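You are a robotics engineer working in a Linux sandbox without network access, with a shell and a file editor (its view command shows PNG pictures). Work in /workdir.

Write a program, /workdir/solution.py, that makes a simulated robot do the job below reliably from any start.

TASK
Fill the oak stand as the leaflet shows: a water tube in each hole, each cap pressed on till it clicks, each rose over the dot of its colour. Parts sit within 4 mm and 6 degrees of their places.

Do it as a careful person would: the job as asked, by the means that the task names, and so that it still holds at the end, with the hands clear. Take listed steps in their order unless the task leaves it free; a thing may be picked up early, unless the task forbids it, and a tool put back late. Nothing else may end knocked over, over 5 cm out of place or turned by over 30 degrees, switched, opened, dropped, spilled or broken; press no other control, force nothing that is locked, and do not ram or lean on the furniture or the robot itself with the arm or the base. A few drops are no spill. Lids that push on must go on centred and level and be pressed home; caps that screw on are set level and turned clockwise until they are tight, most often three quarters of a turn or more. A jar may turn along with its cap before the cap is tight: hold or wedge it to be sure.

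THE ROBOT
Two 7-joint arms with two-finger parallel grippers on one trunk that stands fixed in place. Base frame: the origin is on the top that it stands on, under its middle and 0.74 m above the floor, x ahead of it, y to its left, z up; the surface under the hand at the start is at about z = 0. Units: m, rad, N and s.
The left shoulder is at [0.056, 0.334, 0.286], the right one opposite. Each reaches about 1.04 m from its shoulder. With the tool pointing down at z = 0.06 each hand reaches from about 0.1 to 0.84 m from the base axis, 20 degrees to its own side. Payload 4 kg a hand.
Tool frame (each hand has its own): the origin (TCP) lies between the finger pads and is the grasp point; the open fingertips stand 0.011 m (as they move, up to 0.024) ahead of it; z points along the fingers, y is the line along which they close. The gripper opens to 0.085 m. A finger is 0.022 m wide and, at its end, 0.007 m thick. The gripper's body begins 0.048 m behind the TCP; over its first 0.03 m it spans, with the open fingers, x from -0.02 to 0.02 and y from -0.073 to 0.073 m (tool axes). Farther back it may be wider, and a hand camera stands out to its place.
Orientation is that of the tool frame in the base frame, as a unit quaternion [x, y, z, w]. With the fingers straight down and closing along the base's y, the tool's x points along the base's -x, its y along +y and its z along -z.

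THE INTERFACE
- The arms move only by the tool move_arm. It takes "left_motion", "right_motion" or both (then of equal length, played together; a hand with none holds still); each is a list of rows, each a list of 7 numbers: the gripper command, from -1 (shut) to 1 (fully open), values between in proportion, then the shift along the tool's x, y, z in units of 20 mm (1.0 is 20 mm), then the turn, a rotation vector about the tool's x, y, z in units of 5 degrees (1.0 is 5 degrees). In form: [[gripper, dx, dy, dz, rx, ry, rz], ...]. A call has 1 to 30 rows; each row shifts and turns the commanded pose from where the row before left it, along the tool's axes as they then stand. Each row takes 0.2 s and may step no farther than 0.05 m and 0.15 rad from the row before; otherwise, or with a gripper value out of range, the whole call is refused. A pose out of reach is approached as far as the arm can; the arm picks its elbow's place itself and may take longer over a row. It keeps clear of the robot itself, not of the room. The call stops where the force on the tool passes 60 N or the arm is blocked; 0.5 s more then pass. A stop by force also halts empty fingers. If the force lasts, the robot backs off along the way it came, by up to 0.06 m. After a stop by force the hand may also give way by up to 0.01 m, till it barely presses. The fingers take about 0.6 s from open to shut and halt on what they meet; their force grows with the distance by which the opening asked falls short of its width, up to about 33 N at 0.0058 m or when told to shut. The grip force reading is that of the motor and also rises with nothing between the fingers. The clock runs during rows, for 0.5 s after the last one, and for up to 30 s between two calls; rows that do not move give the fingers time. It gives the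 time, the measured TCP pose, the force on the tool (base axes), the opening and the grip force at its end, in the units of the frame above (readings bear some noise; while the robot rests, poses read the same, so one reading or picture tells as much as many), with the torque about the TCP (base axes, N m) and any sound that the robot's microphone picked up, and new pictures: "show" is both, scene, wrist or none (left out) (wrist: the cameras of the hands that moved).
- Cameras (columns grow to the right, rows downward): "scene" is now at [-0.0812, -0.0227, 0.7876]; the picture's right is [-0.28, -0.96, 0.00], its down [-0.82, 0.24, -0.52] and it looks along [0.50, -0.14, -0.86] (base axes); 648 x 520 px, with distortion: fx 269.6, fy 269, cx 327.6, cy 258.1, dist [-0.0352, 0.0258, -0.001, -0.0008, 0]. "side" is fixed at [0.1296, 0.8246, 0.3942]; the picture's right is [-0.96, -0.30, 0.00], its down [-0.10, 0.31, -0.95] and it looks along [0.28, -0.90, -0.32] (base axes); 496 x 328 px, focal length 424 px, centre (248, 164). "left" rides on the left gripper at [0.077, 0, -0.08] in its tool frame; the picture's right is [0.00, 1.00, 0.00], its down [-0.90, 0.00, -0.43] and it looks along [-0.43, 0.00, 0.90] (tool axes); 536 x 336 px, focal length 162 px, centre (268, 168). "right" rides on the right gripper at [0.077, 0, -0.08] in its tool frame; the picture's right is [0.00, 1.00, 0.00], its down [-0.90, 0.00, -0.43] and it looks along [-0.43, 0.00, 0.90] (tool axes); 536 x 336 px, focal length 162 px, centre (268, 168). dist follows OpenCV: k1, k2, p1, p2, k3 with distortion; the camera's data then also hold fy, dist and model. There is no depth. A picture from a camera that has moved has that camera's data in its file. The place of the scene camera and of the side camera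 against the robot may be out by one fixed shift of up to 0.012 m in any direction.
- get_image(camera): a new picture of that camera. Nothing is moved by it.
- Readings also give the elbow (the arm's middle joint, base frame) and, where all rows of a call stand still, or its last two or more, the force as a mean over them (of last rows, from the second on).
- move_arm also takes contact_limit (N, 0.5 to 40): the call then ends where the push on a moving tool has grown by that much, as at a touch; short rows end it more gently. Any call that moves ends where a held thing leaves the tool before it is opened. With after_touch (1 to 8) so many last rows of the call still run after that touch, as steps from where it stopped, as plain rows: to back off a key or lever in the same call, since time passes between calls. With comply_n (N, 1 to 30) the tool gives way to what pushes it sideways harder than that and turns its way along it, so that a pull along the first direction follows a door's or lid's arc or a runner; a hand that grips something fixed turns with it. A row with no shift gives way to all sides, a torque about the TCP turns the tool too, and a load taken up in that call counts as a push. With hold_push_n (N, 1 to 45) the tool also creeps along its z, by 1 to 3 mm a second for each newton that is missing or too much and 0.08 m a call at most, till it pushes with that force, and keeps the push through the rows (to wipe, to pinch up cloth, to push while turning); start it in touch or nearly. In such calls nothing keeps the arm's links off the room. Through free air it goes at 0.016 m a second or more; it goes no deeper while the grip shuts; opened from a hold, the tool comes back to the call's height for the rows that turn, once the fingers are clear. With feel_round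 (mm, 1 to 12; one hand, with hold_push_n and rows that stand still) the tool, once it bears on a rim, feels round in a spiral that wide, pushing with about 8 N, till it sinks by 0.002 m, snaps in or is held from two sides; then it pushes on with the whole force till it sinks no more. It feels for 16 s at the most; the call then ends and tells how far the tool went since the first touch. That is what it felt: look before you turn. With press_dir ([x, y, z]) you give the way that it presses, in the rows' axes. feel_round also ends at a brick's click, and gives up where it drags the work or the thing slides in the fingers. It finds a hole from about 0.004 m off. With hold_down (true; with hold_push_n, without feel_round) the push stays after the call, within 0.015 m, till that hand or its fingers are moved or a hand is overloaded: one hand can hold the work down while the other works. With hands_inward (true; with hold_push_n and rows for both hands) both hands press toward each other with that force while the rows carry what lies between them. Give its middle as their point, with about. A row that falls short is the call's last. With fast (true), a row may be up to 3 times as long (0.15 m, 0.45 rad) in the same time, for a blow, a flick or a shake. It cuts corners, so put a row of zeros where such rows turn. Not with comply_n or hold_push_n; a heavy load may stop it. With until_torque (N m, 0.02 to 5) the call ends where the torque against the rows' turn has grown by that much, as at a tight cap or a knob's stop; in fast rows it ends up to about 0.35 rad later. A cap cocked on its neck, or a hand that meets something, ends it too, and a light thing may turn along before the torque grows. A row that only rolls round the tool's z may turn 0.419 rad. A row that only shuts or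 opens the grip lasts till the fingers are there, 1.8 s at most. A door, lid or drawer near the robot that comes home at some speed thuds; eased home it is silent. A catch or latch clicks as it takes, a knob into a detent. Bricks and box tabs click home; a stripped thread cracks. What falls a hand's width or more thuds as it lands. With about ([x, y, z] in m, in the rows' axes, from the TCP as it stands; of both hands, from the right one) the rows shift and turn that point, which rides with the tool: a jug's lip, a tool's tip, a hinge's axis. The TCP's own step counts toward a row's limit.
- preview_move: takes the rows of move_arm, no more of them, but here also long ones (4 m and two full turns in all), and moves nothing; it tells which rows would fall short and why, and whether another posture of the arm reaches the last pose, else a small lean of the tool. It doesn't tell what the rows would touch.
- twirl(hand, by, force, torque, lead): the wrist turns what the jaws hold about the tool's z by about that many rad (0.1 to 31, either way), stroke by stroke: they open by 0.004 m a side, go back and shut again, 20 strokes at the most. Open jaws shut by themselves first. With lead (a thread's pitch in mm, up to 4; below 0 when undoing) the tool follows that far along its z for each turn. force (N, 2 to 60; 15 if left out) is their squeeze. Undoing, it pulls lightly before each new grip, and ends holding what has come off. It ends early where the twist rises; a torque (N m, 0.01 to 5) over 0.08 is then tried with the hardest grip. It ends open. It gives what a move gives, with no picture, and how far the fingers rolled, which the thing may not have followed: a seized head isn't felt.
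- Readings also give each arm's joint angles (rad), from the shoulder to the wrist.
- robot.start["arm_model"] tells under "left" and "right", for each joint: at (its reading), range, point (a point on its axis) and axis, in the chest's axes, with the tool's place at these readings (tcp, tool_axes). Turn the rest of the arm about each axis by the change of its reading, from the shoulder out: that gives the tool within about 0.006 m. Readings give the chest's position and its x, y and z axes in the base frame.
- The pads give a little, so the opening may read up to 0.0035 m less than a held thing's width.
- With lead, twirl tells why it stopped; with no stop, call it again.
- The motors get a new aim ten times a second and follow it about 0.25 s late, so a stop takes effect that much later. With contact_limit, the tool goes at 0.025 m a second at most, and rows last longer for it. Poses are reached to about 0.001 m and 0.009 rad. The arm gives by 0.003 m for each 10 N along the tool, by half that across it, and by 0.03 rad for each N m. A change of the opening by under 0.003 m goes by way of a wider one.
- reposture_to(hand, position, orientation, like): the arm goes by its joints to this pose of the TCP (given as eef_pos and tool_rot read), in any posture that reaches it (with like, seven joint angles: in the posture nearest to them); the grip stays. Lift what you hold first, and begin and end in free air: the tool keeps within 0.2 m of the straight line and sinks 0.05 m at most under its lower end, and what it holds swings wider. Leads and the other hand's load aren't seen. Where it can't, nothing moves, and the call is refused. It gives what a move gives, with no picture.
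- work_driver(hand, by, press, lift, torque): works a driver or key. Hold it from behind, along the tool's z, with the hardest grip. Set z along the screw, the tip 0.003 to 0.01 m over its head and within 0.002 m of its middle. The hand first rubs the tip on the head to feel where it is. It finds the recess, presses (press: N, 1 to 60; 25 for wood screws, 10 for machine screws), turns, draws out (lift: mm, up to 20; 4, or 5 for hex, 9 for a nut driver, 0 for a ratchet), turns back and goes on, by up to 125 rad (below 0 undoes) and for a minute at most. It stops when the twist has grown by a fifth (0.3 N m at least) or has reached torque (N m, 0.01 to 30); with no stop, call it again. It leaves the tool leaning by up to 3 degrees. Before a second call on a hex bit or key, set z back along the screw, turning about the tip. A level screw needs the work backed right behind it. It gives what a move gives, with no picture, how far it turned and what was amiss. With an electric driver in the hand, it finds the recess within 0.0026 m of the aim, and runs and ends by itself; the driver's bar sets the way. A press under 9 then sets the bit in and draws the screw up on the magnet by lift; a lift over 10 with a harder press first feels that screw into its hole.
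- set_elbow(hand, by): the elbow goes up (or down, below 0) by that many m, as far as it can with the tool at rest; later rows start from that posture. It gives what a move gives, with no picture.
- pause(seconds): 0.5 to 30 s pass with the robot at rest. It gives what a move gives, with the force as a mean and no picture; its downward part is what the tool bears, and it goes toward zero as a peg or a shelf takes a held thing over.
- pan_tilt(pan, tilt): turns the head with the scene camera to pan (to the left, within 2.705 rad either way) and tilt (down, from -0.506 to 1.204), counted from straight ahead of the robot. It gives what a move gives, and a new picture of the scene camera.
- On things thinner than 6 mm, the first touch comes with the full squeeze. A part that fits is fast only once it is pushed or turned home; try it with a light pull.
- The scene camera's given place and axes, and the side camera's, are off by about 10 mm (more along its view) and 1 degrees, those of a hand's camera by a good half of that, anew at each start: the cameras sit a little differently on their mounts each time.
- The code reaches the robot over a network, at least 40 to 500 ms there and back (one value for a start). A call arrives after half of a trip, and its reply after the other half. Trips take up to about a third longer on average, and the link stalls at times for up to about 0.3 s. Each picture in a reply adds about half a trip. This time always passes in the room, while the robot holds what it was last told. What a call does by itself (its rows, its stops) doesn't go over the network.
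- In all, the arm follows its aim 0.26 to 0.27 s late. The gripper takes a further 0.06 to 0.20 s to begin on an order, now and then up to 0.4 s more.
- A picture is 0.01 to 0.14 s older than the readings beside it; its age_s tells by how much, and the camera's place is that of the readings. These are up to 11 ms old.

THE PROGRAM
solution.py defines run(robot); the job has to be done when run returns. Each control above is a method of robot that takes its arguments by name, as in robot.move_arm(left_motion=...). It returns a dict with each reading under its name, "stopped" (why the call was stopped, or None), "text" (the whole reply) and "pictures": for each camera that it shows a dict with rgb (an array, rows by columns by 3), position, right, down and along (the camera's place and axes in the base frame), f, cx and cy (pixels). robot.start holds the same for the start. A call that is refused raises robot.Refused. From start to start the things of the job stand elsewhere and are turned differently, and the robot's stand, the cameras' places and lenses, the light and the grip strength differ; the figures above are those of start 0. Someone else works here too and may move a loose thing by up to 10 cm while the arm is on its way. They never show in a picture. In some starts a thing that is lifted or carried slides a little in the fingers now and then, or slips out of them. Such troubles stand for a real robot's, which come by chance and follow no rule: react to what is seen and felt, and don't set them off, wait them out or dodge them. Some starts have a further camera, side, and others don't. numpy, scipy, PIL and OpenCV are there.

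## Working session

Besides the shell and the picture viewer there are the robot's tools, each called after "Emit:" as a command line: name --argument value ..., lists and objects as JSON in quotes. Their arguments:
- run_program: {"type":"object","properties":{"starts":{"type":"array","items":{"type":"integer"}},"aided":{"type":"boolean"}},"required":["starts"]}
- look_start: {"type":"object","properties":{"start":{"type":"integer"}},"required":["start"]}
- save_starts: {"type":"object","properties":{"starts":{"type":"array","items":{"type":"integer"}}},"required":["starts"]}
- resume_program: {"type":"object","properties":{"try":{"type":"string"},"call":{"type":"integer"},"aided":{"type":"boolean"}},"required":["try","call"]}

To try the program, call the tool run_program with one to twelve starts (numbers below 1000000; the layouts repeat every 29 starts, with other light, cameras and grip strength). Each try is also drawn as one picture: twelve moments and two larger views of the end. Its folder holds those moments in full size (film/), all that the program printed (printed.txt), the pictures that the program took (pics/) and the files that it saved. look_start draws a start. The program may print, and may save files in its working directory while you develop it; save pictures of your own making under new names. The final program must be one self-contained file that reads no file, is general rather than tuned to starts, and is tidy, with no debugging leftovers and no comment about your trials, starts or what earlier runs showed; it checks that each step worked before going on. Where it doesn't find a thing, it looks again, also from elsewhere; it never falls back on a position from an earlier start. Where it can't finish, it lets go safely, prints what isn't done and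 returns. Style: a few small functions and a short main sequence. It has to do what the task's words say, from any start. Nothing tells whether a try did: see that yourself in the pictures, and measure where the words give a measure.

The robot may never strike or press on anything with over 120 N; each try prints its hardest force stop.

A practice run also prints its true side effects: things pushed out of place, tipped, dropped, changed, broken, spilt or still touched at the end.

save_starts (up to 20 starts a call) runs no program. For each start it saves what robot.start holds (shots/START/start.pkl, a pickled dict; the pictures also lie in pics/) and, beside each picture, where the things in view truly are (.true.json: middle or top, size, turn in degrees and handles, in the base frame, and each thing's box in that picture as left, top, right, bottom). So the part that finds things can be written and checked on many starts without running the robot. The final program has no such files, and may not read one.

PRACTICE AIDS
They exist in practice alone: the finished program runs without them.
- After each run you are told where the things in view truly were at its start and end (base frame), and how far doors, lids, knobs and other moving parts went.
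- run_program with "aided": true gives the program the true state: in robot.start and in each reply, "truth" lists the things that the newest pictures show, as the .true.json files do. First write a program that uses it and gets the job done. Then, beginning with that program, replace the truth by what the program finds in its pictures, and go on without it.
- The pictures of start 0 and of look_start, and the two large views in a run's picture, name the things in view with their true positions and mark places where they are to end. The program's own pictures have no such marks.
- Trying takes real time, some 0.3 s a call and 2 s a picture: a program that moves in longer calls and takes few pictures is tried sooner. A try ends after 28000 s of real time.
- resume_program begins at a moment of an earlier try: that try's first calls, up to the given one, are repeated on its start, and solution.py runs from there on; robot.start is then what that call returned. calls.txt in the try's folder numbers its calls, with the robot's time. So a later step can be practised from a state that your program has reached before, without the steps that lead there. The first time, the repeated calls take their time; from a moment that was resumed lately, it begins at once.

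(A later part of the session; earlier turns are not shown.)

Emit:
run_program --starts '[408,409,412,420,421,422,423,425,427,432]'

```text
start 408: the program ran to its end; ended at 976 s after 588 calls; force stops 0; side effects: none; picture: runs/057_start408/film.png
truly, at the start (base frame, m): water tube middle [0.24, 0.381, 0.045], turned -123.0 degrees; single rose middle [0.343, -0.397, 0.027], turned -112.0 degrees; water tube middle [0.209, 0.334, 0.045], turned -123.0 degrees; single rose middle [0.428, -0.187, 0.026], turned -105.0 degrees; water tube middle [0.179, 0.287, 0.045], turned -123.0 degrees; single rose middle [0.315, -0.465, 0.027], turned -111.0 degrees; water tube middle [0.271, 0.327, 0.045], turned -123.0 degrees; single rose middle [0.398, -0.261, 0.027], turned -114.0 degrees; water tube middle [0.241, 0.28, 0.045], turned -123.0 degrees; single rose middle [0.371, -0.328, 0.029], turned -109.0 degrees; pierced cap middle [0.576, -0.171, 0.007], turned -78.0 degrees; pierced cap middle [0.479, 0.256, 0.007], turned -43.0 degrees; pierced cap middle [0.394, -0.024, 0.007], turned 83.0 degrees; pierced cap middle [0.479, 0.149, 0.007], turned 36.0 degrees; pierced cap middle [0.311, 0.161, 0.007], turned 29.0 degrees; stem rest middle [0.377, -0.331, 0.018], turned -112.0 degrees
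truly, at the end (base frame, m): water tube middle [0.265, 0.114, 0.052], turned 177.0 degrees; single rose middle [0.265, 0.114, 0.111], turned 34.0 degrees; water tube middle [0.265, 0.041, 0.052], turned -158.0 degrees; single rose middle [0.266, 0.041, 0.11], turned 4.0 degrees; water tube middle [0.265, -0.175, 0.052], turned -131.0 degrees; single rose middle [0.266, -0.031, 0.11], turned 26.0 degrees; water tube middle [0.265, -0.03, 0.052], turned -32.0 degrees; single rose middle [0.264, -0.104, 0.11], turned 52.0 degrees; water tube middle [0.265, -0.103, 0.052], turned -111.0 degrees; single rose middle [0.268, -0.176, 0.111], turned -5.0 degrees; pierced cap middle [0.265, -0.175, 0.09], turned -69.0 degrees; pierced cap middle [0.265, 0.114, 0.09], turned -87.0 degrees; pierced cap middle [0.265, -0.103, 0.09], turned 80.0 degrees; pierced cap middle [0.265, -0.03, 0.09], turned 34.0 degrees; pierced cap middle [0.265, 0.041, 0.09], turned 157.0 degrees; stem rest middle [0.378, -0.33, 0.018], turned -112.0 degrees
hole 4: the tube did not get to the stand

start 409: the program ran to its end; ended at 938 s after 547 calls; force stops 0; side effects: none; picture: runs/057_start409/film.png
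truly, at the start (base frame, m): water tube middle [0.291, 0.354, 0.045], turned -86.0 degrees; single rose middle [0.359, -0.416, 0.027], turned -107.0 degrees; water tube middle [0.295, 0.298, 0.045], turned -86.0 degrees; single rose middle [0.427, -0.2, 0.026], turned -101.0 degrees; water tube middle [0.299, 0.242, 0.045], turned -86.0 degrees; single rose middle [0.337, -0.487, 0.027], turned -106.0 degrees; water tube middle [0.349, 0.33, 0.045], turned -86.0 degrees; single rose middle [0.403, -0.277, 0.027], turned -109.0 degrees; water tube middle [0.353, 0.274, 0.045], turned -86.0 degrees; single rose middle [0.381, -0.346, 0.029], turned -104.0 degrees; pierced cap middle [0.218, 0.352, 0.007], turned 115.0 degrees; pierced cap middle [0.225, 0.403, 0.007], turned -134.0 degrees; pierced cap middle [0.46, 0.391, 0.007], turned 19.0 degrees; pierced cap middle [0.417, 0.254, 0.007], turned 46.0 degrees; pierced cap middle [0.219, 0.104, 0.007], turned -29.0 degrees; leaflet middle [0.602, 0.185, 0.133], turned -88.0 degrees
truly, at the end (base frame, m): water tube middle [0.264, 0.114, 0.052], turned -40.0 degrees; single rose middle [0.261, 0.114, 0.111], turned 41.0 degrees; water tube middle [0.264, -0.03, 0.052], turned -57.0 degrees; single rose middle [0.266, 0.041, 0.11], turned 4.0 degrees; water tube middle [0.265, -0.173, 0.052], turned -86.0 degrees; single rose middle [0.267, -0.03, 0.11], turned 27.0 degrees; water tube middle [0.265, 0.042, 0.052], turned -131.0 degrees; single rose middle [0.259, -0.099, 0.11], turned 54.0 degrees; water tube middle [0.264, -0.101, 0.052], turned -135.0 degrees; single rose middle [0.268, -0.174, 0.111], turned -6.0 degrees; pierced cap middle [0.265, -0.03, 0.09], turned 148.0 degrees; pierced cap middle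 [0.263, 0.115, 0.09], turned -74.0 degrees; pierced cap middle [0.265, 0.042, 0.09], turned 65.0 degrees; pierced cap middle [0.261, -0.1, 0.09], turned 41.0 degrees; pierced cap middle [0.265, -0.173, 0.09], turned -24.0 degrees; stem rest middle [0.388, -0.348, 0.018], turned -108.0 degrees

start 412: the program ran to its end; ended at 968 s after 527 calls; force stops 0; side effects: none; picture: runs/057_start412/film.png
truly, at the start (base frame, m): water tube middle [0.26, 0.251, 0.045], turned -85.0 degrees; single rose middle [0.417, -0.439, 0.027], turned -109.0 degrees; water tube middle [0.265, 0.195, 0.045], turned -85.0 degrees; single rose middle [0.49, -0.224, 0.026], turned -102.0 degrees; water tube middle [0.269, 0.139, 0.045], turned -85.0 degrees; single rose middle [0.393, -0.509, 0.027], turned -107.0 degrees; water tube middle [0.318, 0.228, 0.045], turned -85.0 degrees; single rose middle [0.465, -0.3, 0.027], turned -110.0 degrees; water tube middle [0.323, 0.172, 0.045], turned -85.0 degrees; single rose middle [0.441, -0.368, 0.029], turned -105.0 degrees; pierced cap middle [0.128, 0.079, 0.007], turned -63.0 degrees; pierced cap middle [0.097, 0.183, 0.007], turned -63.0 degrees; pierced cap middle [0.419, 0.034, 0.007], turned 91.0 degrees; pierced cap middle [0.388, 0.174, 0.007], turned 171.0 degrees; pierced cap middle [0.323, 0.324, 0.007], turned 42.0 degrees; leaflet middle [0.56, 0.069, 0.133], turned -89.0 degrees
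truly, at the end (base frame, m): water tube middle [0.215, 0.015, 0.052], turned -98.0 degrees; single rose middle [0.216, 0.015, 0.111], turned 46.0 degrees; water tube middle [0.215, -0.129, 0.052], turned -102.0 degrees; single rose middle [0.22, -0.058, 0.11], turned 6.0 degrees; water tube middle [0.215, -0.275, 0.052], turned -90.0 degrees; single rose middle [0.215, -0.129, 0.11], turned 25.0 degrees; water tube middle [0.216, -0.058, 0.052], turned -75.0 degrees; single rose middle [0.217, -0.202, 0.11], turned 48.0 degrees; water tube middle [0.215, -0.201, 0.052], turned -101.0 degrees; single rose middle [0.218, -0.277, 0.111], turned -20.0 degrees; pierced cap middle [0.216, -0.201, 0.09], turned -31.0 degrees; pierced cap middle [0.218, -0.058, 0.09], turned 15.0 degrees; pierced cap middle [0.215, -0.275, 0.09], turned 25.0 degrees; pierced cap middle [0.215, -0.129, 0.09], turned 168.0 degrees; pierced cap middle [0.215, 0.015, 0.09], turned 152.0 degrees; stem rest middle [0.448, -0.371, 0.018], turned -109.0 degrees

start 420: the program ran to its end; ended at 1057 s after 563 calls; force stops 0; side effects: none; picture: runs/057_start420/film.png
truly, at the start (base frame, m): water tube middle [0.311, 0.277, 0.045], turned -71.0 degrees; single rose middle [0.36, -0.487, 0.027], turned -101.0 degrees; water tube middle [0.329, 0.224, 0.045], turned -71.0 degrees; single rose middle [0.401, -0.264, 0.026], turned -94.0 degrees; water tube middle [0.347, 0.171, 0.045], turned -71.0 degrees; single rose middle [0.346, -0.56, 0.027], turned -99.0 degrees; water tube middle [0.373, 0.268, 0.045], turned -71.0 degrees; single rose middle [0.387, -0.343, 0.027], turned -102.0 degrees; water tube middle [0.391, 0.215, 0.045], turned -71.0 degrees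; single rose middle [0.373, -0.414, 0.029], turned -97.0 degrees; pierced cap middle [0.428, -0.171, 0.007], turned 28.0 degrees; pierced cap middle [0.213, 0.083, 0.007], turned -96.0 degrees; pierced cap middle [0.648, -0.241, 0.007], turned -126.0 degrees; pierced cap middle [0.268, 0.115, 0.007], turned -109.0 degrees; pierced cap middle [0.334, -0.11, 0.007], turned -149.0 degrees; cork mat middle [0.4, 0.0, 0.002], turned -90.0 degrees
truly, at the end (base frame, m): water tube middle [0.264, 0.014, 0.052], turned -57.0 degrees; single rose middle [0.264, 0.014, 0.111], turned 30.0 degrees; water tube middle [0.264, -0.13, 0.052], turned -41.0 degrees; single rose middle [0.265, -0.059, 0.11], turned 0.0 degrees; water tube middle [0.266, -0.274, 0.052], turned -90.0 degrees; single rose middle [0.266, -0.13, 0.11], turned 27.0 degrees; water tube middle [0.265, -0.058, 0.052], turned -116.0 degrees; single rose middle [0.263, -0.204, 0.11], turned 42.0 degrees; water tube middle [0.265, -0.202, 0.052], turned -102.0 degrees; single rose middle [0.268, -0.276, 0.111], turned -29.0 degrees; pierced cap middle [0.264, -0.203, 0.09], turned 21.0 degrees; pierced cap middle [0.265, -0.058, 0.09], turned -80.0 degrees; pierced cap middle [0.266, -0.274, 0.09], turned -70.0 degrees; pierced cap middle [0.264, 0.014, 0.09], turned -139.0 degrees; pierced cap middle [0.264, -0.13, 0.09], turned -135.0 degrees; stem rest middle [0.38, -0.416, 0.018], turned -101.0 degrees

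start 421: the program ran to its end; ended at 976 s after 572 calls; force stops 0; side effects: none; picture: runs/057_start421/film.png
truly, at the start (base frame, m): water tube middle [0.34, 0.429, 0.045], turned -94.0 degrees; single rose middle [0.47, -0.284, 0.027], turned -100.0 degrees; water tube middle [0.337, 0.373, 0.045], turned -94.0 degrees; single rose middle [0.509, -0.061, 0.026], turned -93.0 degrees; water tube middle [0.333, 0.318, 0.045], turned -94.0 degrees; single rose middle [0.457, -0.357, 0.027], turned -98.0 degrees; water tube middle [0.394, 0.398, 0.045], turned -94.0 degrees; single rose middle [0.496, -0.14, 0.027], turned -101.0 degrees; water tube middle [0.391, 0.342, 0.045], turned -94.0 degrees; single rose middle [0.483, -0.211, 0.029], turned -96.0 degrees; pierced cap middle [0.201, 0.353, 0.007], turned 159.0 degrees; pierced cap middle [0.485, 0.029, 0.007], turned 47.0 degrees; pierced cap middle [0.428, 0.254, 0.007], turned -1.0 degrees; pierced cap middle [0.339, 0.087, 0.011], turned -17.0 degrees; pierced cap middle [0.139, 0.325, 0.007], turned 48.0 degrees; leaflet middle [0.588, 0.29, 0.133], turned -84.0 degrees
truly, at the end (base frame, m): water tube middle [0.265, 0.164, 0.052], turned -65.0 degrees; single rose middle [0.265, 0.163, 0.111], turned 40.0 degrees; water tube middle [0.266, 0.02, 0.052], turned -49.0 degrees; single rose middle [0.267, 0.091, 0.11], turned 5.0 degrees; water tube middle [0.265, -0.125, 0.052], turned -137.0 degrees; single rose middle [0.268, 0.022, 0.11], turned 29.0 degrees; water tube middle [0.266, 0.091, 0.052], turned -49.0 degrees; single rose middle [0.266, -0.053, 0.11], turned 54.0 degrees; water tube middle [0.266, -0.051, 0.052], turned -45.0 degrees; single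 rose middle [0.268, -0.126, 0.111], turned 2.0 degrees; pierced cap middle [0.265, 0.164, 0.09], turned -165.0 degrees; pierced cap middle [0.265, -0.125, 0.09], turned 67.0 degrees; pierced cap middle [0.266, 0.021, 0.09], turned -67.0 degrees; pierced cap middle [0.266, -0.051, 0.09], turned 138.0 degrees; pierced cap middle [0.266, 0.091, 0.09], turned -116.0 degrees; tube block middle [0.365, 0.371, 0.015], turned -94.0 degrees

start 422: the program ran to its end; ended at 835 s after 543 calls; force stops 0; side effects: none; picture: runs/057_start422/film.png
truly, at the start (base frame, m): water tube middle [0.253, 0.251, 0.045], turned -91.0 degrees; single rose middle [0.377, -0.426, 0.027], turned -84.0 degrees; water tube middle [0.253, 0.195, 0.045], turned -91.0 degrees; single rose middle [0.352, -0.201, 0.026], turned -77.0 degrees; water tube middle [0.252, 0.139, 0.045], turned -91.0 degrees; single rose middle [0.385, -0.5, 0.027], turned -82.0 degrees; water tube middle [0.309, 0.223, 0.045], turned -91.0 degrees; single rose middle [0.361, -0.281, 0.027], turned -85.0 degrees; water tube middle [0.309, 0.167, 0.045], turned -91.0 degrees; single rose middle [0.369, -0.353, 0.029], turned -80.0 degrees; pierced cap middle [0.17, -0.144, 0.007], turned -22.0 degrees; pierced cap middle [0.407, 0.162, 0.007], turned 75.0 degrees; pierced cap middle [0.514, -0.339, 0.007], turned -104.0 degrees; pierced cap middle [0.16, 0.173, 0.007], turned -41.0 degrees; pierced cap middle [0.344, -0.081, 0.011], turned -68.0 degrees; leaflet middle [0.574, 0.082, 0.133], turned -89.0 degrees
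truly, at the end (base frame, m): water tube middle [0.215, 0.015, 0.052], turned -45.0 degrees; single rose middle [0.214, 0.015, 0.111], turned 53.0 degrees; water tube middle [0.215, -0.13, 0.052], turned -90.0 degrees; single rose middle [0.216, -0.058, 0.11], turned 3.0 degrees; water tube middle [0.216, -0.273, 0.052], turned -76.0 degrees; single rose middle [0.216, -0.131, 0.11], turned 21.0 degrees; water tube middle [0.215, -0.058, 0.052], turned -128.0 degrees; single rose middle [0.215, -0.204, 0.11], turned 47.0 degrees; water tube middle [0.215, -0.202, 0.052], turned -112.0 degrees; single rose middle [0.218, -0.275, 0.111], turned -21.0 degrees; pierced cap middle [0.215, -0.202, 0.09], turned -22.0 degrees; pierced cap middle [0.215, -0.058, 0.09], turned 60.0 degrees; pierced cap middle [0.215, -0.274, 0.09], turned -156.0 degrees; pierced cap middle [0.215, 0.015, 0.09], turned -40.0 degrees; pierced cap middle [0.215, -0.13, 0.09], turned -66.0 degrees; stem rest middle [0.376, -0.353, 0.018], turned -84.0 degrees
hole 5: the rose is not clearly seen in its place

start 423: the program ran to its end; ended at 1173 s after 586 calls; force stops 0; side effects: none; picture: runs/057_start423/film.png
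truly, at the start (base frame, m): water tube middle [0.21, 0.315, 0.045], turned -105.0 degrees; single rose middle [0.426, -0.488, 0.027], turned -88.0 degrees; water tube middle [0.195, 0.261, 0.045], turned -105.0 degrees; single rose middle [0.42, -0.262, 0.026], turned -82.0 degrees; water tube middle [0.181, 0.207, 0.045], turned -105.0 degrees; single rose middle [0.428, -0.563, 0.027], turned -87.0 degrees; water tube middle [0.257, 0.273, 0.045], turned -105.0 degrees; single rose middle [0.422, -0.342, 0.027], turned -90.0 degrees; water tube middle [0.242, 0.219, 0.045], turned -105.0 degrees; single rose middle [0.424, -0.414, 0.029], turned -85.0 degrees; pierced cap middle [0.332, -0.186, 0.007], turned 167.0 degrees; pierced cap middle [0.334, 0.346, 0.007], turned 14.0 degrees; pierced cap middle [0.142, 0.072, 0.007], turned 107.0 degrees; pierced cap middle [0.56, -0.324, 0.007], turned 175.0 degrees; pierced cap middle [0.455, -0.167, 0.007], turned -3.0 degrees; leaflet middle [0.593, 0.12, 0.133], turned -85.0 degrees
truly, at the end (base frame, m): water tube middle [0.266, 0.013, 0.052], turned -135.0 degrees; single rose middle [0.266, 0.012, 0.111], turned 44.0 degrees; water tube middle [0.265, -0.13, 0.052], turned -44.0 degrees; single rose middle [0.267, -0.056, 0.11], turned 0.0 degrees; water tube middle [0.266, -0.273, 0.052], turned -97.0 degrees; single rose middle [0.268, -0.13, 0.11], turned 17.0 degrees; water tube middle [0.266, -0.058, 0.052], turned -109.0 degrees; single rose middle [0.266, -0.204, 0.11], turned 47.0 degrees; water tube middle [0.266, -0.202, 0.052], turned -123.0 degrees; single rose middle [0.269, -0.274, 0.111], turned -27.0 degrees; pierced cap middle [0.266, -0.202, 0.09], turned -14.0 degrees; pierced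 cap middle [0.266, 0.013, 0.09], turned -29.0 degrees; pierced cap middle [0.266, -0.058, 0.09], turned 111.0 degrees; pierced cap middle [0.266, -0.273, 0.09], turned 97.0 degrees; pierced cap middle [0.266, -0.13, 0.09], turned -6.0 degrees; stem rest middle [0.433, -0.418, 0.018], turned -89.0 degrees
hole 1: the cap is not where it was seen

start 425: the program ran to its end; ended at 1158 s after 549 calls; force stops 0; side effects: none; picture: runs/057_start425/film.png
truly, at the start (base frame, m): water tube middle [0.269, 0.332, 0.045], turned -84.0 degrees; single rose middle [0.378, -0.373, 0.027], turned -84.0 degrees; water tube middle [0.274, 0.277, 0.045], turned -84.0 degrees; single rose middle [0.353, -0.148, 0.026], turned -77.0 degrees; water tube middle [0.28, 0.221, 0.045], turned -84.0 degrees; single rose middle [0.385, -0.447, 0.027], turned -82.0 degrees; water tube middle [0.327, 0.31, 0.045], turned -84.0 degrees; single rose middle [0.362, -0.228, 0.027], turned -85.0 degrees; water tube middle [0.333, 0.254, 0.045], turned -84.0 degrees; single rose middle [0.37, -0.3, 0.029], turned -80.0 degrees; pierced cap middle [0.434, 0.431, 0.007], turned 118.0 degrees; pierced cap middle [0.161, 0.366, 0.007], turned 47.0 degrees; pierced cap middle [0.145, 0.22, 0.007], turned -143.0 degrees; pierced cap middle [0.535, -0.148, 0.007], turned -121.0 degrees; pierced cap middle [0.393, 0.213, 0.007], turned 112.0 degrees; leaflet middle [0.542, 0.148, 0.133], turned -84.0 degrees
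truly, at the end (base frame, m): water tube middle [0.216, 0.115, 0.052], turned -40.0 degrees; single rose middle [0.216, 0.115, 0.111], turned 51.0 degrees; water tube middle [0.216, -0.03, 0.052], turned -101.0 degrees; single rose middle [0.215, 0.042, 0.11], turned 2.0 degrees; water tube middle [0.215, -0.174, 0.052], turned -78.0 degrees; single rose middle [0.216, -0.03, 0.11], turned 29.0 degrees; water tube middle [0.215, 0.042, 0.052], turned -129.0 degrees; single rose middle [0.214, -0.106, 0.111], turned 47.0 degrees; water tube middle [0.215, -0.103, 0.052], turned -85.0 degrees; single rose middle [0.218, -0.174, 0.111], turned 5.0 degrees; pierced cap middle [0.216, 0.115, 0.09], turned 60.0 degrees; pierced cap middle [0.215, 0.042, 0.09], turned -129.0 degrees; pierced cap middle [0.215, -0.03, 0.09], turned -145.0 degrees; pierced cap middle [0.215, -0.174, 0.09], turned -113.0 degrees; pierced cap middle [0.215, -0.104, 0.09], turned 126.0 degrees; stem rest middle [0.377, -0.299, 0.018], turned -84.0 degrees

start 427: the program ran to its end; ended at 1218 s after 666 calls; force stops 0; side effects: none; picture: runs/057_start427/film.png
truly, at the start (base frame, m): water tube middle [0.149, 0.313, 0.045], turned -90.0 degrees; single rose middle [0.271, -0.379, 0.027], turned -94.0 degrees; water tube middle [0.148, 0.257, 0.045], turned -90.0 degrees; single rose middle [0.286, -0.153, 0.026], turned -87.0 degrees; water tube middle [0.148, 0.201, 0.045], turned -90.0 degrees; single rose middle [0.266, -0.453, 0.027], turned -92.0 degrees; water tube middle [0.205, 0.285, 0.045], turned -90.0 degrees; single rose middle [0.281, -0.233, 0.027], turned -95.0 degrees; water tube middle [0.204, 0.229, 0.045], turned -90.0 degrees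; single rose middle [0.276, -0.305, 0.029], turned -90.0 degrees; pierced cap middle [0.326, 0.091, 0.007], turned 48.0 degrees; pierced cap middle [0.307, 0.219, 0.007], turned -139.0 degrees; pierced cap middle [0.422, -0.209, 0.007], turned 172.0 degrees; pierced cap middle [0.341, 0.16, 0.007], turned 82.0 degrees; pierced cap middle [0.133, 0.145, 0.007], turned 90.0 degrees; leaflet middle [0.472, 0.136, 0.133], turned -91.0 degrees
truly, at the end (base frame, m): water tube middle [0.115, 0.065, 0.052], turned -149.0 degrees; single rose middle [0.117, 0.065, 0.111], turned 47.0 degrees; water tube middle [0.116, -0.007, 0.052], turned 0.0 degrees; single rose middle [0.117, -0.007, 0.11], turned 6.0 degrees; water tube middle [0.115, -0.152, 0.052], turned -88.0 degrees; single rose middle [0.116, -0.079, 0.11], turned 38.0 degrees; water tube middle [0.116, -0.224, 0.052], turned -85.0 degrees; single rose middle [0.115, -0.154, 0.11], turned 66.0 degrees; water tube middle [0.116, -0.079, 0.052], turned -90.0 degrees; single rose middle [0.118, -0.223, 0.111], turned 31.0 degrees; pierced cap middle [0.115, -0.152, 0.09], turned 44.0 degrees; pierced cap middle [0.115, 0.065, 0.09], turned -138.0 degrees; pierced cap middle [0.116, -0.224, 0.09], turned -101.0 degrees; pierced cap middle [0.116, -0.007, 0.09], turned 82.0 degrees; pierced cap middle [0.116, -0.079, 0.09], turned -167.0 degrees; cactus middle [0.49, -0.61, 0.081], turned -90.0 degrees
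hole 2: the tube did not get to the stand
hole 5: the tube is not where it was seen

start 432: the program ran to its end; ended at 992 s after 588 calls; force stops 0; side effects: none; picture: runs/057_start432/film.png
truly, at the start (base frame, m): water tube middle [0.213, 0.207, 0.045], turned -67.0 degrees; single rose middle [0.351, -0.473, 0.027], turned -100.0 degrees; water tube middle [0.235, 0.155, 0.045], turned -67.0 degrees; single rose middle [0.391, -0.25, 0.026], turned -93.0 degrees; water tube middle [0.257, 0.104, 0.045], turned -67.0 degrees; single rose middle [0.337, -0.546, 0.027], turned -99.0 degrees; water tube middle [0.275, 0.203, 0.045], turned -67.0 degrees; single rose middle [0.377, -0.329, 0.027], turned -102.0 degrees; water tube middle [0.298, 0.152, 0.045], turned -67.0 degrees; single rose middle [0.364, -0.4, 0.029], turned -97.0 degrees; pierced cap middle [0.135, 0.181, 0.007], turned -151.0 degrees; pierced cap middle [0.351, -0.075, 0.011], turned 35.0 degrees; pierced cap middle [0.105, -0.109, 0.007], turned 146.0 degrees; pierced cap middle [0.113, 0.013, 0.007], turned 115.0 degrees; pierced cap middle [0.316, -0.153, 0.007], turned 80.0 degrees; leaflet middle [0.519, 0.03, 0.133], turned -90.0 degrees
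truly, at the end (base frame, m): water tube middle [0.166, -0.035, 0.052], turned -39.0 degrees; single rose middle [0.167, -0.037, 0.111], turned 42.0 degrees; water tube middle [0.165, -0.179, 0.052], turned -86.0 degrees; single rose middle [0.165, -0.108, 0.11], turned -10.0 degrees; water tube middle [0.165, -0.324, 0.052], turned -66.0 degrees; single rose middle [0.165, -0.179, 0.11], turned 30.0 degrees; water tube middle [0.165, -0.107, 0.052], turned -96.0 degrees; single rose middle [0.164, -0.253, 0.11], turned 59.0 degrees; water tube middle [0.165, -0.252, 0.052], turned -52.0 degrees; single rose middle [0.169, -0.324, 0.111], turned 13.0 degrees; pierced cap middle [0.166, -0.035, 0.09], turned -124.0 degrees; pierced cap middle [0.165, -0.179, 0.09], turned 5.0 degrees; pierced cap middle [0.165, -0.252, 0.09], turned 26.0 degrees; pierced cap middle [0.165, -0.108, 0.09], turned -66.0 degrees; pierced cap middle [0.165, -0.324, 0.09], turned 97.0 degrees; stem rest middle [0.372, -0.404, 0.018], turned -100.0 degrees
hole 5: the cap did not come up
```

```bash
cd /workdir; ls; cmp main.py solution.py && echo same; wc -l main.py
```

```text
body.py
calls.py
chan_cap.pkl
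chan_rose.pkl
chan_tube.pkl
core.py
dev.py
drop.py
e1.py
e10.py
e11.py
e2.py
e3.py
e4.py
e5.py
e6.py
e7.py
e8.py
e9.py
ed.py
f1.txt
f2.txt
feas.py
feas2.py
fit.py
glog.py
hard.py
lay.pkl
lay.py
lean.py
load.py
main.py
mk.py
o.sh
off.py
offs.py
old
pics
r1.py
runs
s.sh
shots
solution.py
sq.py
start0
survey.py
t1.py
t_a.py
t_b.py
t_c.py
t_c2.py
t_cal.py
t_cal2.py
t_chan.py
t_d.pkl
t_d.py
t_e.py
t_end.py
t_end2.py
t_f.py
t_fin.py
t_h.py
t_meas.py
t_mid.py
t_r.py
t_rs.py
t_rs2.py
t_rs3.py
t_rs4.py
t_seat.py
t_stock.py
t_w.py
t_x.py
t_y.py
t_z.py
tile.py
tr.py
truth.py
v
w_cap.pkl
w_rose.pkl
w_tube.pkl
x1.py
x2.py
x3.py
x4.py
x5.py
x6.py
x7.py
same
1330 main.py
```

```bash
cd /workdir; cat main.py | sed -n 1,420p
```

```text
"""Fill the rose stand: a water tube in each hole, a cap on each tube, each rose over the dot of its colour."""
from collections import namedtuple
from itertools import islice, product

import cv2
import numpy as np
from scipy import ndimage
from scipy.optimize import least_squares
from scipy.spatial.transform import Rotation

X, Y, Z = np.eye(3)
inv, norm = np.linalg.inv, np.linalg.norm

STAND, PITCH, HOLE_DEPTH = np.array([0.06, 0.36, 0.052]), 0.072, 0.04
FINGER_ROW = 195  # the open fingers fill a hand camera's picture from this row down
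HOVER = 0.045  # a carried part is measured this far above where it enters
LEEWAY = 0.008  # the fingers open this much wider to let go than to grip
ROSE_SQUEEZE = 10  # N; twice as much crushes a rose
HEAD_GIVE = 0.00027  # m that the fingers close on a rose's head for each N
HEAD_WIDTHS = {(0, 0, 0): 0.0406, (0.5, 0.3, -0.8): 0.0384, (0.8, -0.3, -0.5): 0.0378, (0, -0.7, 0.7): 0.0338}  # by hue

# A part's frame has its origin at the lower end and z along its axis.
#   profile, bulk: (radius, z) of the outline that is measured, and of all of it
#   marks: (x, y, z, least and most half width of the green there; below zero: distance from any green)
#   lies: (height of the first mark, lean in degrees, z up to which it is covered) of the ways it can lie
#   grip, depth: z at which it is held, and from there back to the tool's origin
#   opening, tilts: of the fingers before the grip, and of the hand against the axis
#   entry, seat: height over the hole's floor of the opening that takes it, and of its lower end when in place
#   push, beyond, pace: the force that ends the way in, how far past its seat that aims, and its steps
#   apart: angle between the two cameras that measure it in the hand
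Kind = namedtuple('Kind', 'name profile bulk marks lies grip depth opening tilts entry seat push beyond pace apart')
TUBE = Kind(name='tube', profile=[(0.0055, 0), (0.0085, 0.007), (0.0085, 0.08)], bulk=[(0.0085, 0), (0.0085, 0.08)],
            marks=np.array([(0, 0, z, 0.006, 0.0105) for z in (0.055, 0.007, 0.012, 0.022, 0.032, 0.04, 0.048, 0.063,
                                                               0.07, 0.074)]),
            lies=[(0.06, 0, 0.027), (0.0085, 90, -1)], grip=0.07, depth=0.012, opening=0.04,
            tilts=(0, 15, -15, 30, -30, -45, -60, 60, 90), entry=HOLE_DEPTH, seat=0,
            push=7, beyond=0, pace=0.005, apart=100)
CAP = Kind(name='cap', profile=[(0.012, 0), (0.012, 0.012), (0.011, 0.013)], bulk=[(0.012, 0), (0.012, 0.013)],
           marks=np.array([(0, 0, 0.0065, 0.007, 0.014)] * 3
                          + [(0.028 * np.cos(a), 0.028 * np.sin(a), 0.0065, -1, -0.002)
                             for a in np.arange(8) * np.pi / 4]),
           lies=[(0.008, 0, -1), (0.037, 0, -1), (0.06, 0, -1)], grip=0.0065, depth=0.016, opening=0.04,
           tilts=(0, 7, -7, 15, -15, 30, -30, 45, -45, 60), entry=0.08, seat=0.071,
           push=3, beyond=0.006, pace=0.005, apart=155)
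ROSE = Kind(name='rose', profile=[(0.0015, 0), (0.0027, 0.002), (0.0027, 0.1)],
            bulk=[(0.004, 0), (0.018, 0.11), (0.018, 0.19)],
            marks=np.array([(0, 0, z, 0.0003, 0.0045) for z in (0.05, 0.004, 0.012, 0.025, 0.037, 0.062, 0.075, 0.087)]
                           + [(0, 0, z, 0.001, 1) for z in (0.12, 0.132, 0.138, 0.144)]
                           + [(0, 0, z, -1, -0.003) for z in (-0.007, -0.012, 0.175)]
                           + [(0, y, z, -1, -0.003) for y in (-0.011, 0.011) for z in (0.02, 0.035)]),
            lies=[(0.029, 93.5, -1), (0.01, 84, -1), (0.02, 72, -1), (0.05, 104, -1), (0.07, 114, -1)],
            grip=0.168, depth=0.011, opening=0.052,
            tilts=(-90, -105, -75), entry=0.084, seat=0.002,
            push=3, beyond=-0.003, pace=0.002, apart=90)
ROSE_HEAD = [(0.012, 0.14), (0.012, 0.195)]
ASKEW_CAP = CAP._replace(tilts=(-30, -45, 45, 60))
STEPS = (TUBE, CAP, ROSE)


class Setback(Exception):
    """A step did not work out."""


class Cramped(Setback):
    """The hand has no room at a loose part."""

    def __init__(self, kind, part):
        super().__init__(f'there is no room at the {kind.name}')
        self.part = part


# ---------------------------------------------------------------- geometry

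def unit(v):
    return v / norm(v, axis=-1, keepdims=True)


def pose(position=(0, 0, 0), turn=(0, 0, 0)):
    T = np.eye(4)
    T[:3, :3], T[:3, 3] = Rotation.from_rotvec(turn).as_matrix(), position
    return T


def turn_of(T):
    return Rotation.from_matrix(T[:3, :3]).as_rotvec()


def put(T, points):
    return np.asarray(points) @ T[:3, :3].T + T[:3, 3]


def heading(degrees):
    return np.array([np.cos(np.radians(degrees)), np.sin(np.radians(degrees)), 0])


def bearing(v):
    return np.degrees(np.arctan2(v[1], v[0]))


def wrap(degrees):
    return (degrees + 180) % 360 - 180


def angle(a, b):
    return np.degrees(np.arccos(np.clip(unit(a) @ unit(b), -1, 1)))


def axis_pose(foot, axis):
    """A frame with z along the axis and y level."""
    return pose(foot, Z * np.radians(bearing(axis))) @ pose(turn=Y * np.radians(angle(axis, Z)))


def hand_pose(position, yaw=0., tilt=0.):
    """Fingers down, camera towards the robot at yaw 0; a positive tilt points the fingers to the camera's side."""
    return pose(position, Z * np.radians(yaw)) @ pose(turn=Y * np.radians(180 + tilt))


def swing_and_roll(A, B):
    """The turn that brings A's z onto B's, and the roll about z that is then left."""
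    swing = Rotation.align_vectors([B[:3, 2]], [A[:3, 2]])[0].as_rotvec()
    return swing, turn_of(inv(pose(turn=swing) @ A) @ B)[2]


def aligned(part, target):
    """The part moved onto the target's origin and axis, with no roll."""
    return target @ pose(turn=-Z * swing_and_roll(part, target)[1])


def between(A, B, step=0.045, long_way=False, bow=0.):
    """Poses along the line from A to B, bowed forward by so much, rolling the short or the long way round."""
    swing, roll = swing_and_roll(A, B)
    roll -= long_way * np.copysign(2 * np.pi, roll)
    shift = B[:3, 3] - A[:3, 3]
    count = int(max((norm(shift) + np.pi * bow) / step, np.hypot(norm(swing), roll) / 0.14)) + 1
    return [pose(A[:3, 3] + shift * s + X * bow * np.sin(np.pi * s), swing * s) @ pose(-A[:3, 3]) @ A
            @ pose(turn=Z * roll * s) for s in np.arange(1, count + 1) / count]


def middle(kind, part):
    return put(part, Z * kind.bulk[-1][1] / 2)


def end_for_end(kind, part):
    return part @ pose(Z * kind.bulk[-1][1], Y * np.pi)


def corners(size):
    return np.array(list(product((-0.5, 0.5), repeat=3))) * size


def lathe(profile):
    return np.array([radius * heading(a) + height * Z for radius, height in profile for a in range(0, 360, 10)])


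def box_round(kind, part, margin=0.):
    radius, length = np.max(kind.bulk, axis=0) + margin
    return part @ pose(Z * length / 2), (2 * radius, 2 * radius, length)


def close_boxes(kind, part):
    """Boxes that fit the part closely; a rose has one for its stem and one for its head."""
    if kind is not ROSE:
        return [box_round(kind, part)]
    return [(part @ pose(Z * 0.075), (0.008, 0.008, 0.15)), (part @ pose(Z * kind.grip), (0.036, 0.036, 0.04))]


def box_distance(boxes, points):
    """Distance from each point to the nearest of the boxes (pose, size); below zero inside."""
    out = np.full(np.shape(points)[:-1], np.inf)
    for T, size in boxes:
        beyond = abs(put(inv(T), points)) - np.divide(size, 2)
        out = np.minimum(out, norm(np.maximum(beyond, 0), axis=-1) + np.minimum(beyond.max(-1), 0))
    return out


def hidden(boxes, eye, points):
    """For each point, whether one of the boxes stands between it and the eye."""
    out = np.zeros(np.shape(points)[:-1], bool)
    for T, size in boxes:
        start = put(inv(T), eye)
        rays = put(inv(T), points) - start + 1e-12
        ends = np.array([(np.multiply(size, side) - start) / rays for side in (-0.5, 0.5)])
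        near, far = ends.min(0).max(-1), ends.max(0).min(-1)
        out |= (near < np.minimum(far, 1)) & (far > 0)
    return out


def ground(z, step):
    x, y = np.meshgrid(np.arange(-0.05, 0.8, step), np.arange(-0.7, 0.65, step), indexing='ij')
    return np.dstack([x, y, np.full_like(x, z)])


# ---------------------------------------------------------------- pictures

class Camera:
    """A camera's place on its carrier, the error found in that and its colour cast."""

    def __init__(self, picture, carrier=np.eye(4)):
        axes = np.column_stack([picture['right'], picture['down'], picture['along']])
        self.given = self.mount = inv(carrier) @ pose(picture['position'], Rotation.from_matrix(axes).as_rotvec())
        flat = picture['rgb'].reshape(-1, 3).astype(float)
        grey = flat[(flat.min(1) > 50) & (flat.max(1) < 220) & (np.ptp(flat, axis=1) < 0.22 * flat.max(1))]
        self.tint = np.median(grey / grey.mean(1, keepdims=True), axis=0)


class View:
    """One picture, with the colour channels that set the things off."""

    def __init__(self, picture, camera, carrier=np.eye(4), screens=()):
        self.camera, self.carrier, self.screens = camera, carrier, screens
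        self.f, self.centre = picture['f'], np.array([picture['cx'], picture['cy']]) - 0.5
        self.rgb = r, g, b = (picture['rgb'] / camera.tint).astype(np.float32).transpose(2, 0, 1)
        self.light, self.green, self.wood = (r + g + b) / 3, g - (r + b) / 2, r - b
        self.dark_green = self.green - 0.1 * self.light  # also sets off a part in the hand's shadow
        mask = (g > r) & (cv2.GaussianBlur(g - b - 0.1 * self.light, (3, 3), 0) > 3)
        gaps, _ = ndimage.label(~mask)
        mask |= np.bincount(gaps.ravel())[gaps] < 120
        self.inset = ndimage.distance_transform_edt(mask) - ndimage.distance_transform_edt(~mask) + 0.5 - mask
        self.unclaimed = np.ones_like(self.light)

    @property
    def pose(self):
        return self.carrier @ self.camera.mount

    def depth(self, points):
        return put(inv(self.pose), points)[..., 2]

    def project(self, points):
        p = put(inv(self.pose), points)
        return p[..., :2] / np.maximum(p[..., 2:], 1e-3) * self.f + self.centre

    def at(self, channel, points):
        return sample(channel, self.project(points))

    def sees(self, points):
        inside = (abs(self.project(points) - self.centre) < self.centre - 3).all(-1)
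        return inside & ~hidden(self.screens, self.pose[:3, 3], points)

    def claim(self, points):
        """Marks the pixels of a convex body as accounted for."""
        cv2.fillConvexPoly(self.unclaimed, cv2.convexHull(np.rint(self.project(points)).astype(np.int32)), 0)

    def colour(self, points):
        return np.median([self.at(channel, points) for channel in self.rgb], axis=1)


def sample(channel, pixels):
    return ndimage.map_coordinates(channel, np.moveaxis(pixels[..., ::-1], -1, 0), order=1, cval=np.nan)


def hue(colour):
    """A colour's direction away from grey; short for a pale one."""
    chroma = colour / colour.sum() - 1 / 3
    return chroma / max(norm(chroma), 0.12)


def outline(view, points):
    """Weights that mix a convex body's points into points along its outline, and the outward normals there."""
    pixels = view.project(points)
    order = cv2.convexHull(pixels.astype(np.float32), returnPoints=False)[:, 0]
    order = np.append(order, order[0])
    sides = np.diff(pixels[order], axis=0)
    run = np.append(0, np.cumsum(norm(sides, axis=1)))
    spots = np.linspace(0, run[-1], int(np.clip(run[-1] / 1.5, 24, 500)), endpoint=False) + 1e-3
    k = np.searchsorted(run, spots) - 1
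    share = (spots - run[k]) / (run[k + 1] - run[k])
    mix, rows = np.zeros((len(k), len(points))), np.arange(len(k))
    mix[rows, order[k]], mix[rows, order[k + 1]] = 1 - share, share
    return mix, unit(sides[k][:, ::-1] * [1, -1])


def edges(channel, pixels, normals, reach):
    """Where the channel falls most steeply along each normal, and by how much."""
    t = np.arange(-reach - 1.5, reach + 1.51, 0.25)
    along = normals[:, ::-1] * [1, -1]
    profile = np.mean([sample(channel, (pixels + s * along)[:, None] + t[:, None] * normals[:, None])
                       for s in (-1, 0, 1)], axis=0)
    fall, t = np.nan_to_num(profile[:, :-8] - profile[:, 8:]), t[4:-4]
    k = (fall * (1 - 0.3 * (t / reach) ** 2))[:, 2:-2].argmax(1) + 2
    peak = fall[np.arange(len(k)), k]
    weight = np.clip(fall - peak[:, None] / 2, 0, None) * (abs(t - t[k][:, None]) <= 2) + 1e-9
    shift = weight @ t / weight.sum(1)
    return pixels + shift[:, None] * normals, peak * (abs(shift) < reach) * np.isfinite(profile).all(1)


def tamed(misses, scale, votes):
    """One view's misses, shrunk so that the large ones count little and all of them no more than so many."""
    return np.sign(misses) * scale * np.sqrt(np.log1p((misses / scale) ** 2) * votes / max(len(misses), votes))


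def fit(shape, start, views, slack, shown=(-1, 1), first_try=np.zeros(6), channel='green', reaches=(4, 3, 2, 2),
        contrast=4, votes=30, cameras=()):
    """The pose near start at which a convex shape's outline follows the edges in the views.

    slack is how far it may shift and turn in its own axes, shown the span of its z that is not covered. The errors
    of the cameras listed are found along with it. Also gives for each view the share of the outline that was met.
    """
    slack = np.concatenate([slack, [0.3], *[[0.007] * 3 + [0.012] * 3 for _ in cameras]])
    free, change = slack > 0, np.zeros(len(slack))

    def placed(x):
        change[free] = x * slack[free]
        for camera, error in zip(cameras, change[7:].reshape(-1, 6)):
            camera.mount = camera.given @ pose(error[:3], error[3:])
        return start @ pose(change[:3], change[3:6])

    def misses(x):
        T, swell = placed(x), np.clip(change[6], -0.8, 0.8)
        return [((view.project(put(T, points)) - found) * normals).sum(1) + swell
                for view, points, normals, found, _ in seen]

    x = np.append(first_try, change[6:])[free] / slack[free]
    for reach in reaches:
        T, seen = placed(x), []
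        for view in views:
            mix, normals = outline(view, put(T, shape))
            points = mix @ shape
            found, fall = edges(getattr(view, channel), view.project(put(T, points)), normals, reach)
            wanted = (points[:, 2] > shown[0]) & (points[:, 2] < shown[1]) & view.sees(put(T, points))
            good = wanted & (fall > contrast) & (view.depth(put(T, shape)).min() > 0.01)
            seen.append((view, points[good], normals[good], found[good], max(wanted.sum(), 12)))
        x = least_squares(lambda x: np.concatenate([tamed(miss, reach / 5, votes) for miss in misses(x)] + [x / 2]),
                          x, max_nfev=12).x
    return placed(x), np.array([np.sum(abs(miss) < 1) / item[-1] for miss, item in zip(misses(x), seen)])


def likeness(marks, turns, feet, views, tolerance=0.004):
    """For each view and pose, how well the green in the picture is as wide as the marks ask, from 0 to 1."""
    points = np.einsum('nij,mj->nmi', turns, marks[:, :3]) + feet[:, None]
    scores = []
    for view in views:
        inset = view.at(view.inset, points) * view.depth(points) / view.f
        miss = np.maximum(marks[:, 3] - inset, inset - marks[:, 4]) / tolerance
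        scores.append(1 - np.nan_to_num(np.clip(miss, 0, 1), nan=1).mean(1))
    return np.array(scores)


def search(marks, start, views, spread):
    """The shift and turn of start in its own axes, of about spread at most, that suits the marks best."""
    random, mean, width = np.random.default_rng(0), np.zeros(6), np.array(spread)
    seen = [(view, marks[view.sees(put(start, marks[:, :3]))]) for view in views]
    for tolerance in (0.02, 0.012, 0.008, 0.006, 0.004, 0.004):
        x = mean + width * random.standard_normal((2000, 6))
        turns, feet = start[:3, :3] @ Rotation.from_rotvec(x[:, 3:]).as_matrix(), put(start, x[:, :3])
        score = sum(likeness(some, turns, feet, [view], tolerance)[0] * len(some) for view, some in seen if len(some))
        best = x[np.argsort(0.06 * norm(x / np.maximum(spread, 1e-6), axis=1) ** 2 - score)[:60]]
        mean, width = best.mean(0), 1.3 * best.std(0)
    return mean


def measure(kind, guess, views, slack, pivot, shown=(-1, 1), channel='green'):
    """A part's pose, allowed slack about the point of its axis at pivot, and how well each view bears it out."""
    start, shape = guess @ pose(Z * pivot), lathe(kind.profile) - Z * pivot
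    marks = kind.marks[kind.marks[:, 2] > shown[0]] - [0, 0, pivot, 0, 0]
    rough = search(marks, start, views, slack)
    tries = [(rough, (4, 3, 2, 2)), (rough * (kind is ROSE), (7, 4, 3, 2, 2))]
    found, shares = max((fit(shape, start, views, slack, np.subtract(shown, pivot), first, channel, reaches)
                         for first, reaches in tries), key=lambda result: result[1].sum())
    return found @ pose(-Z * pivot), shares


# ---------------------------------------------------------------- finding things

def spot_stand(view, near=None):
    """The top of the stand, from its row of five dark holes in wood, and how well that fits."""
    step, yaws = 0.002, np.arange(-30, 31)
    grid = ground(STAND[2], step)
    light = np.log(view.at(view.light, grid) + 10)
    radius = np.hypot(*np.mgrid[-12:13, -12:13]) * step
    disc, ring = radius < 0.007, (radius > 0.014) & (radius < 0.022)

    def mean(image, kernel):
        return cv2.filter2D(np.nan_to_num(image.astype(float)), -1, kernel / kernel.sum())

    holes = np.clip(mean(light, ring) - mean(light, disc), 0, 0.8) * (mean(woodiness(view, grid) > 0.1, ring) > 0.9)
    holes = cv2.dilate(holes, np.ones((3, 3))) + 0.3 * holes
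    totals = np.array([sum(np.roll(holes, np.rint(k * PITCH / step * heading(yaw + 90)[:2]).astype(int), (0, 1))
                           for k in range(-2, 3)) for yaw in yaws])
    if near is not None:
        totals *= norm(grid - near[:3, 3], axis=-1) < PITCH / 2
    k, i, j = np.unravel_index(totals.argmax(), totals.shape)
    return pose(grid[i, j], Z * np.radians(yaws[k])), totals.max()


def woodiness(view, grid):
    return np.clip(view.at(view.wood / (view.light + 10), grid), 0, 0.3)


def brightness(view, grid):
    light = np.log(view.at(view.light, grid) + 5)
    return np.clip(light - np.nanmedian(light[grid[..., 0] < 0.45]), -0.6, 0.6)


def darkness(view, grid):
    dark = np.clip(-brightness(view, grid), 0, 1) * (woodiness(view, grid) < 0.1)
    return np.where(view.at(view.inset, grid) > -1, np.nan, dark * (grid[..., 0] > 0.08))


def spot_box(views, feature, z, size, yaws, open_back=False):
    """The place of the rectangle at height z that stands out most from its border in a feature."""
    step = 0.004
    grid = ground(z, step)
    maps = np.array([np.where(view.project(grid)[..., 1] < FINGER_ROW, feature(view, grid), np.nan) for view in views])
    picture = np.nansum(maps, axis=0) / np.maximum(np.isfinite(maps).sum(0), 1)
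    offsets = np.dstack(np.mgrid[-65:66, -65:66]) * step
    scores = []
    for yaw in yaws:
        x, y = offsets @ heading(yaw)[:2], offsets @ heading(yaw + 90)[:2]
        over_x, over_y = abs(x) - size[0] / 2, abs(y) - size[1] / 2
        inside = (over_x < 0) & (over_y < 0)
        borders = [(over_y < 0) & (over_x > 0) & (over_x < 0.02) & ~(open_back & (x > 0)),
                   (over_x < 0) & (over_y > 0) & (over_y < 0.04)]
        scores.append(cv2.filter2D(picture, -1, inside / inside.sum() - sum(b / b.sum() for b in borders) / 2))
    k, i, j = np.unravel_index(np.argmax(scores), np.shape(scores))
    return pose(grid[i, j] * [1, 1, 0], Z * np.radians(yaws[k]))


def spot_furniture(views):
    """Boxes round the tube block, the stem rest and the leaflet, which leans back from its lower edge."""
    block = spot_box(views, darkness, 0.03, (0.12, 0.16), range(-90, 90, 5))
```

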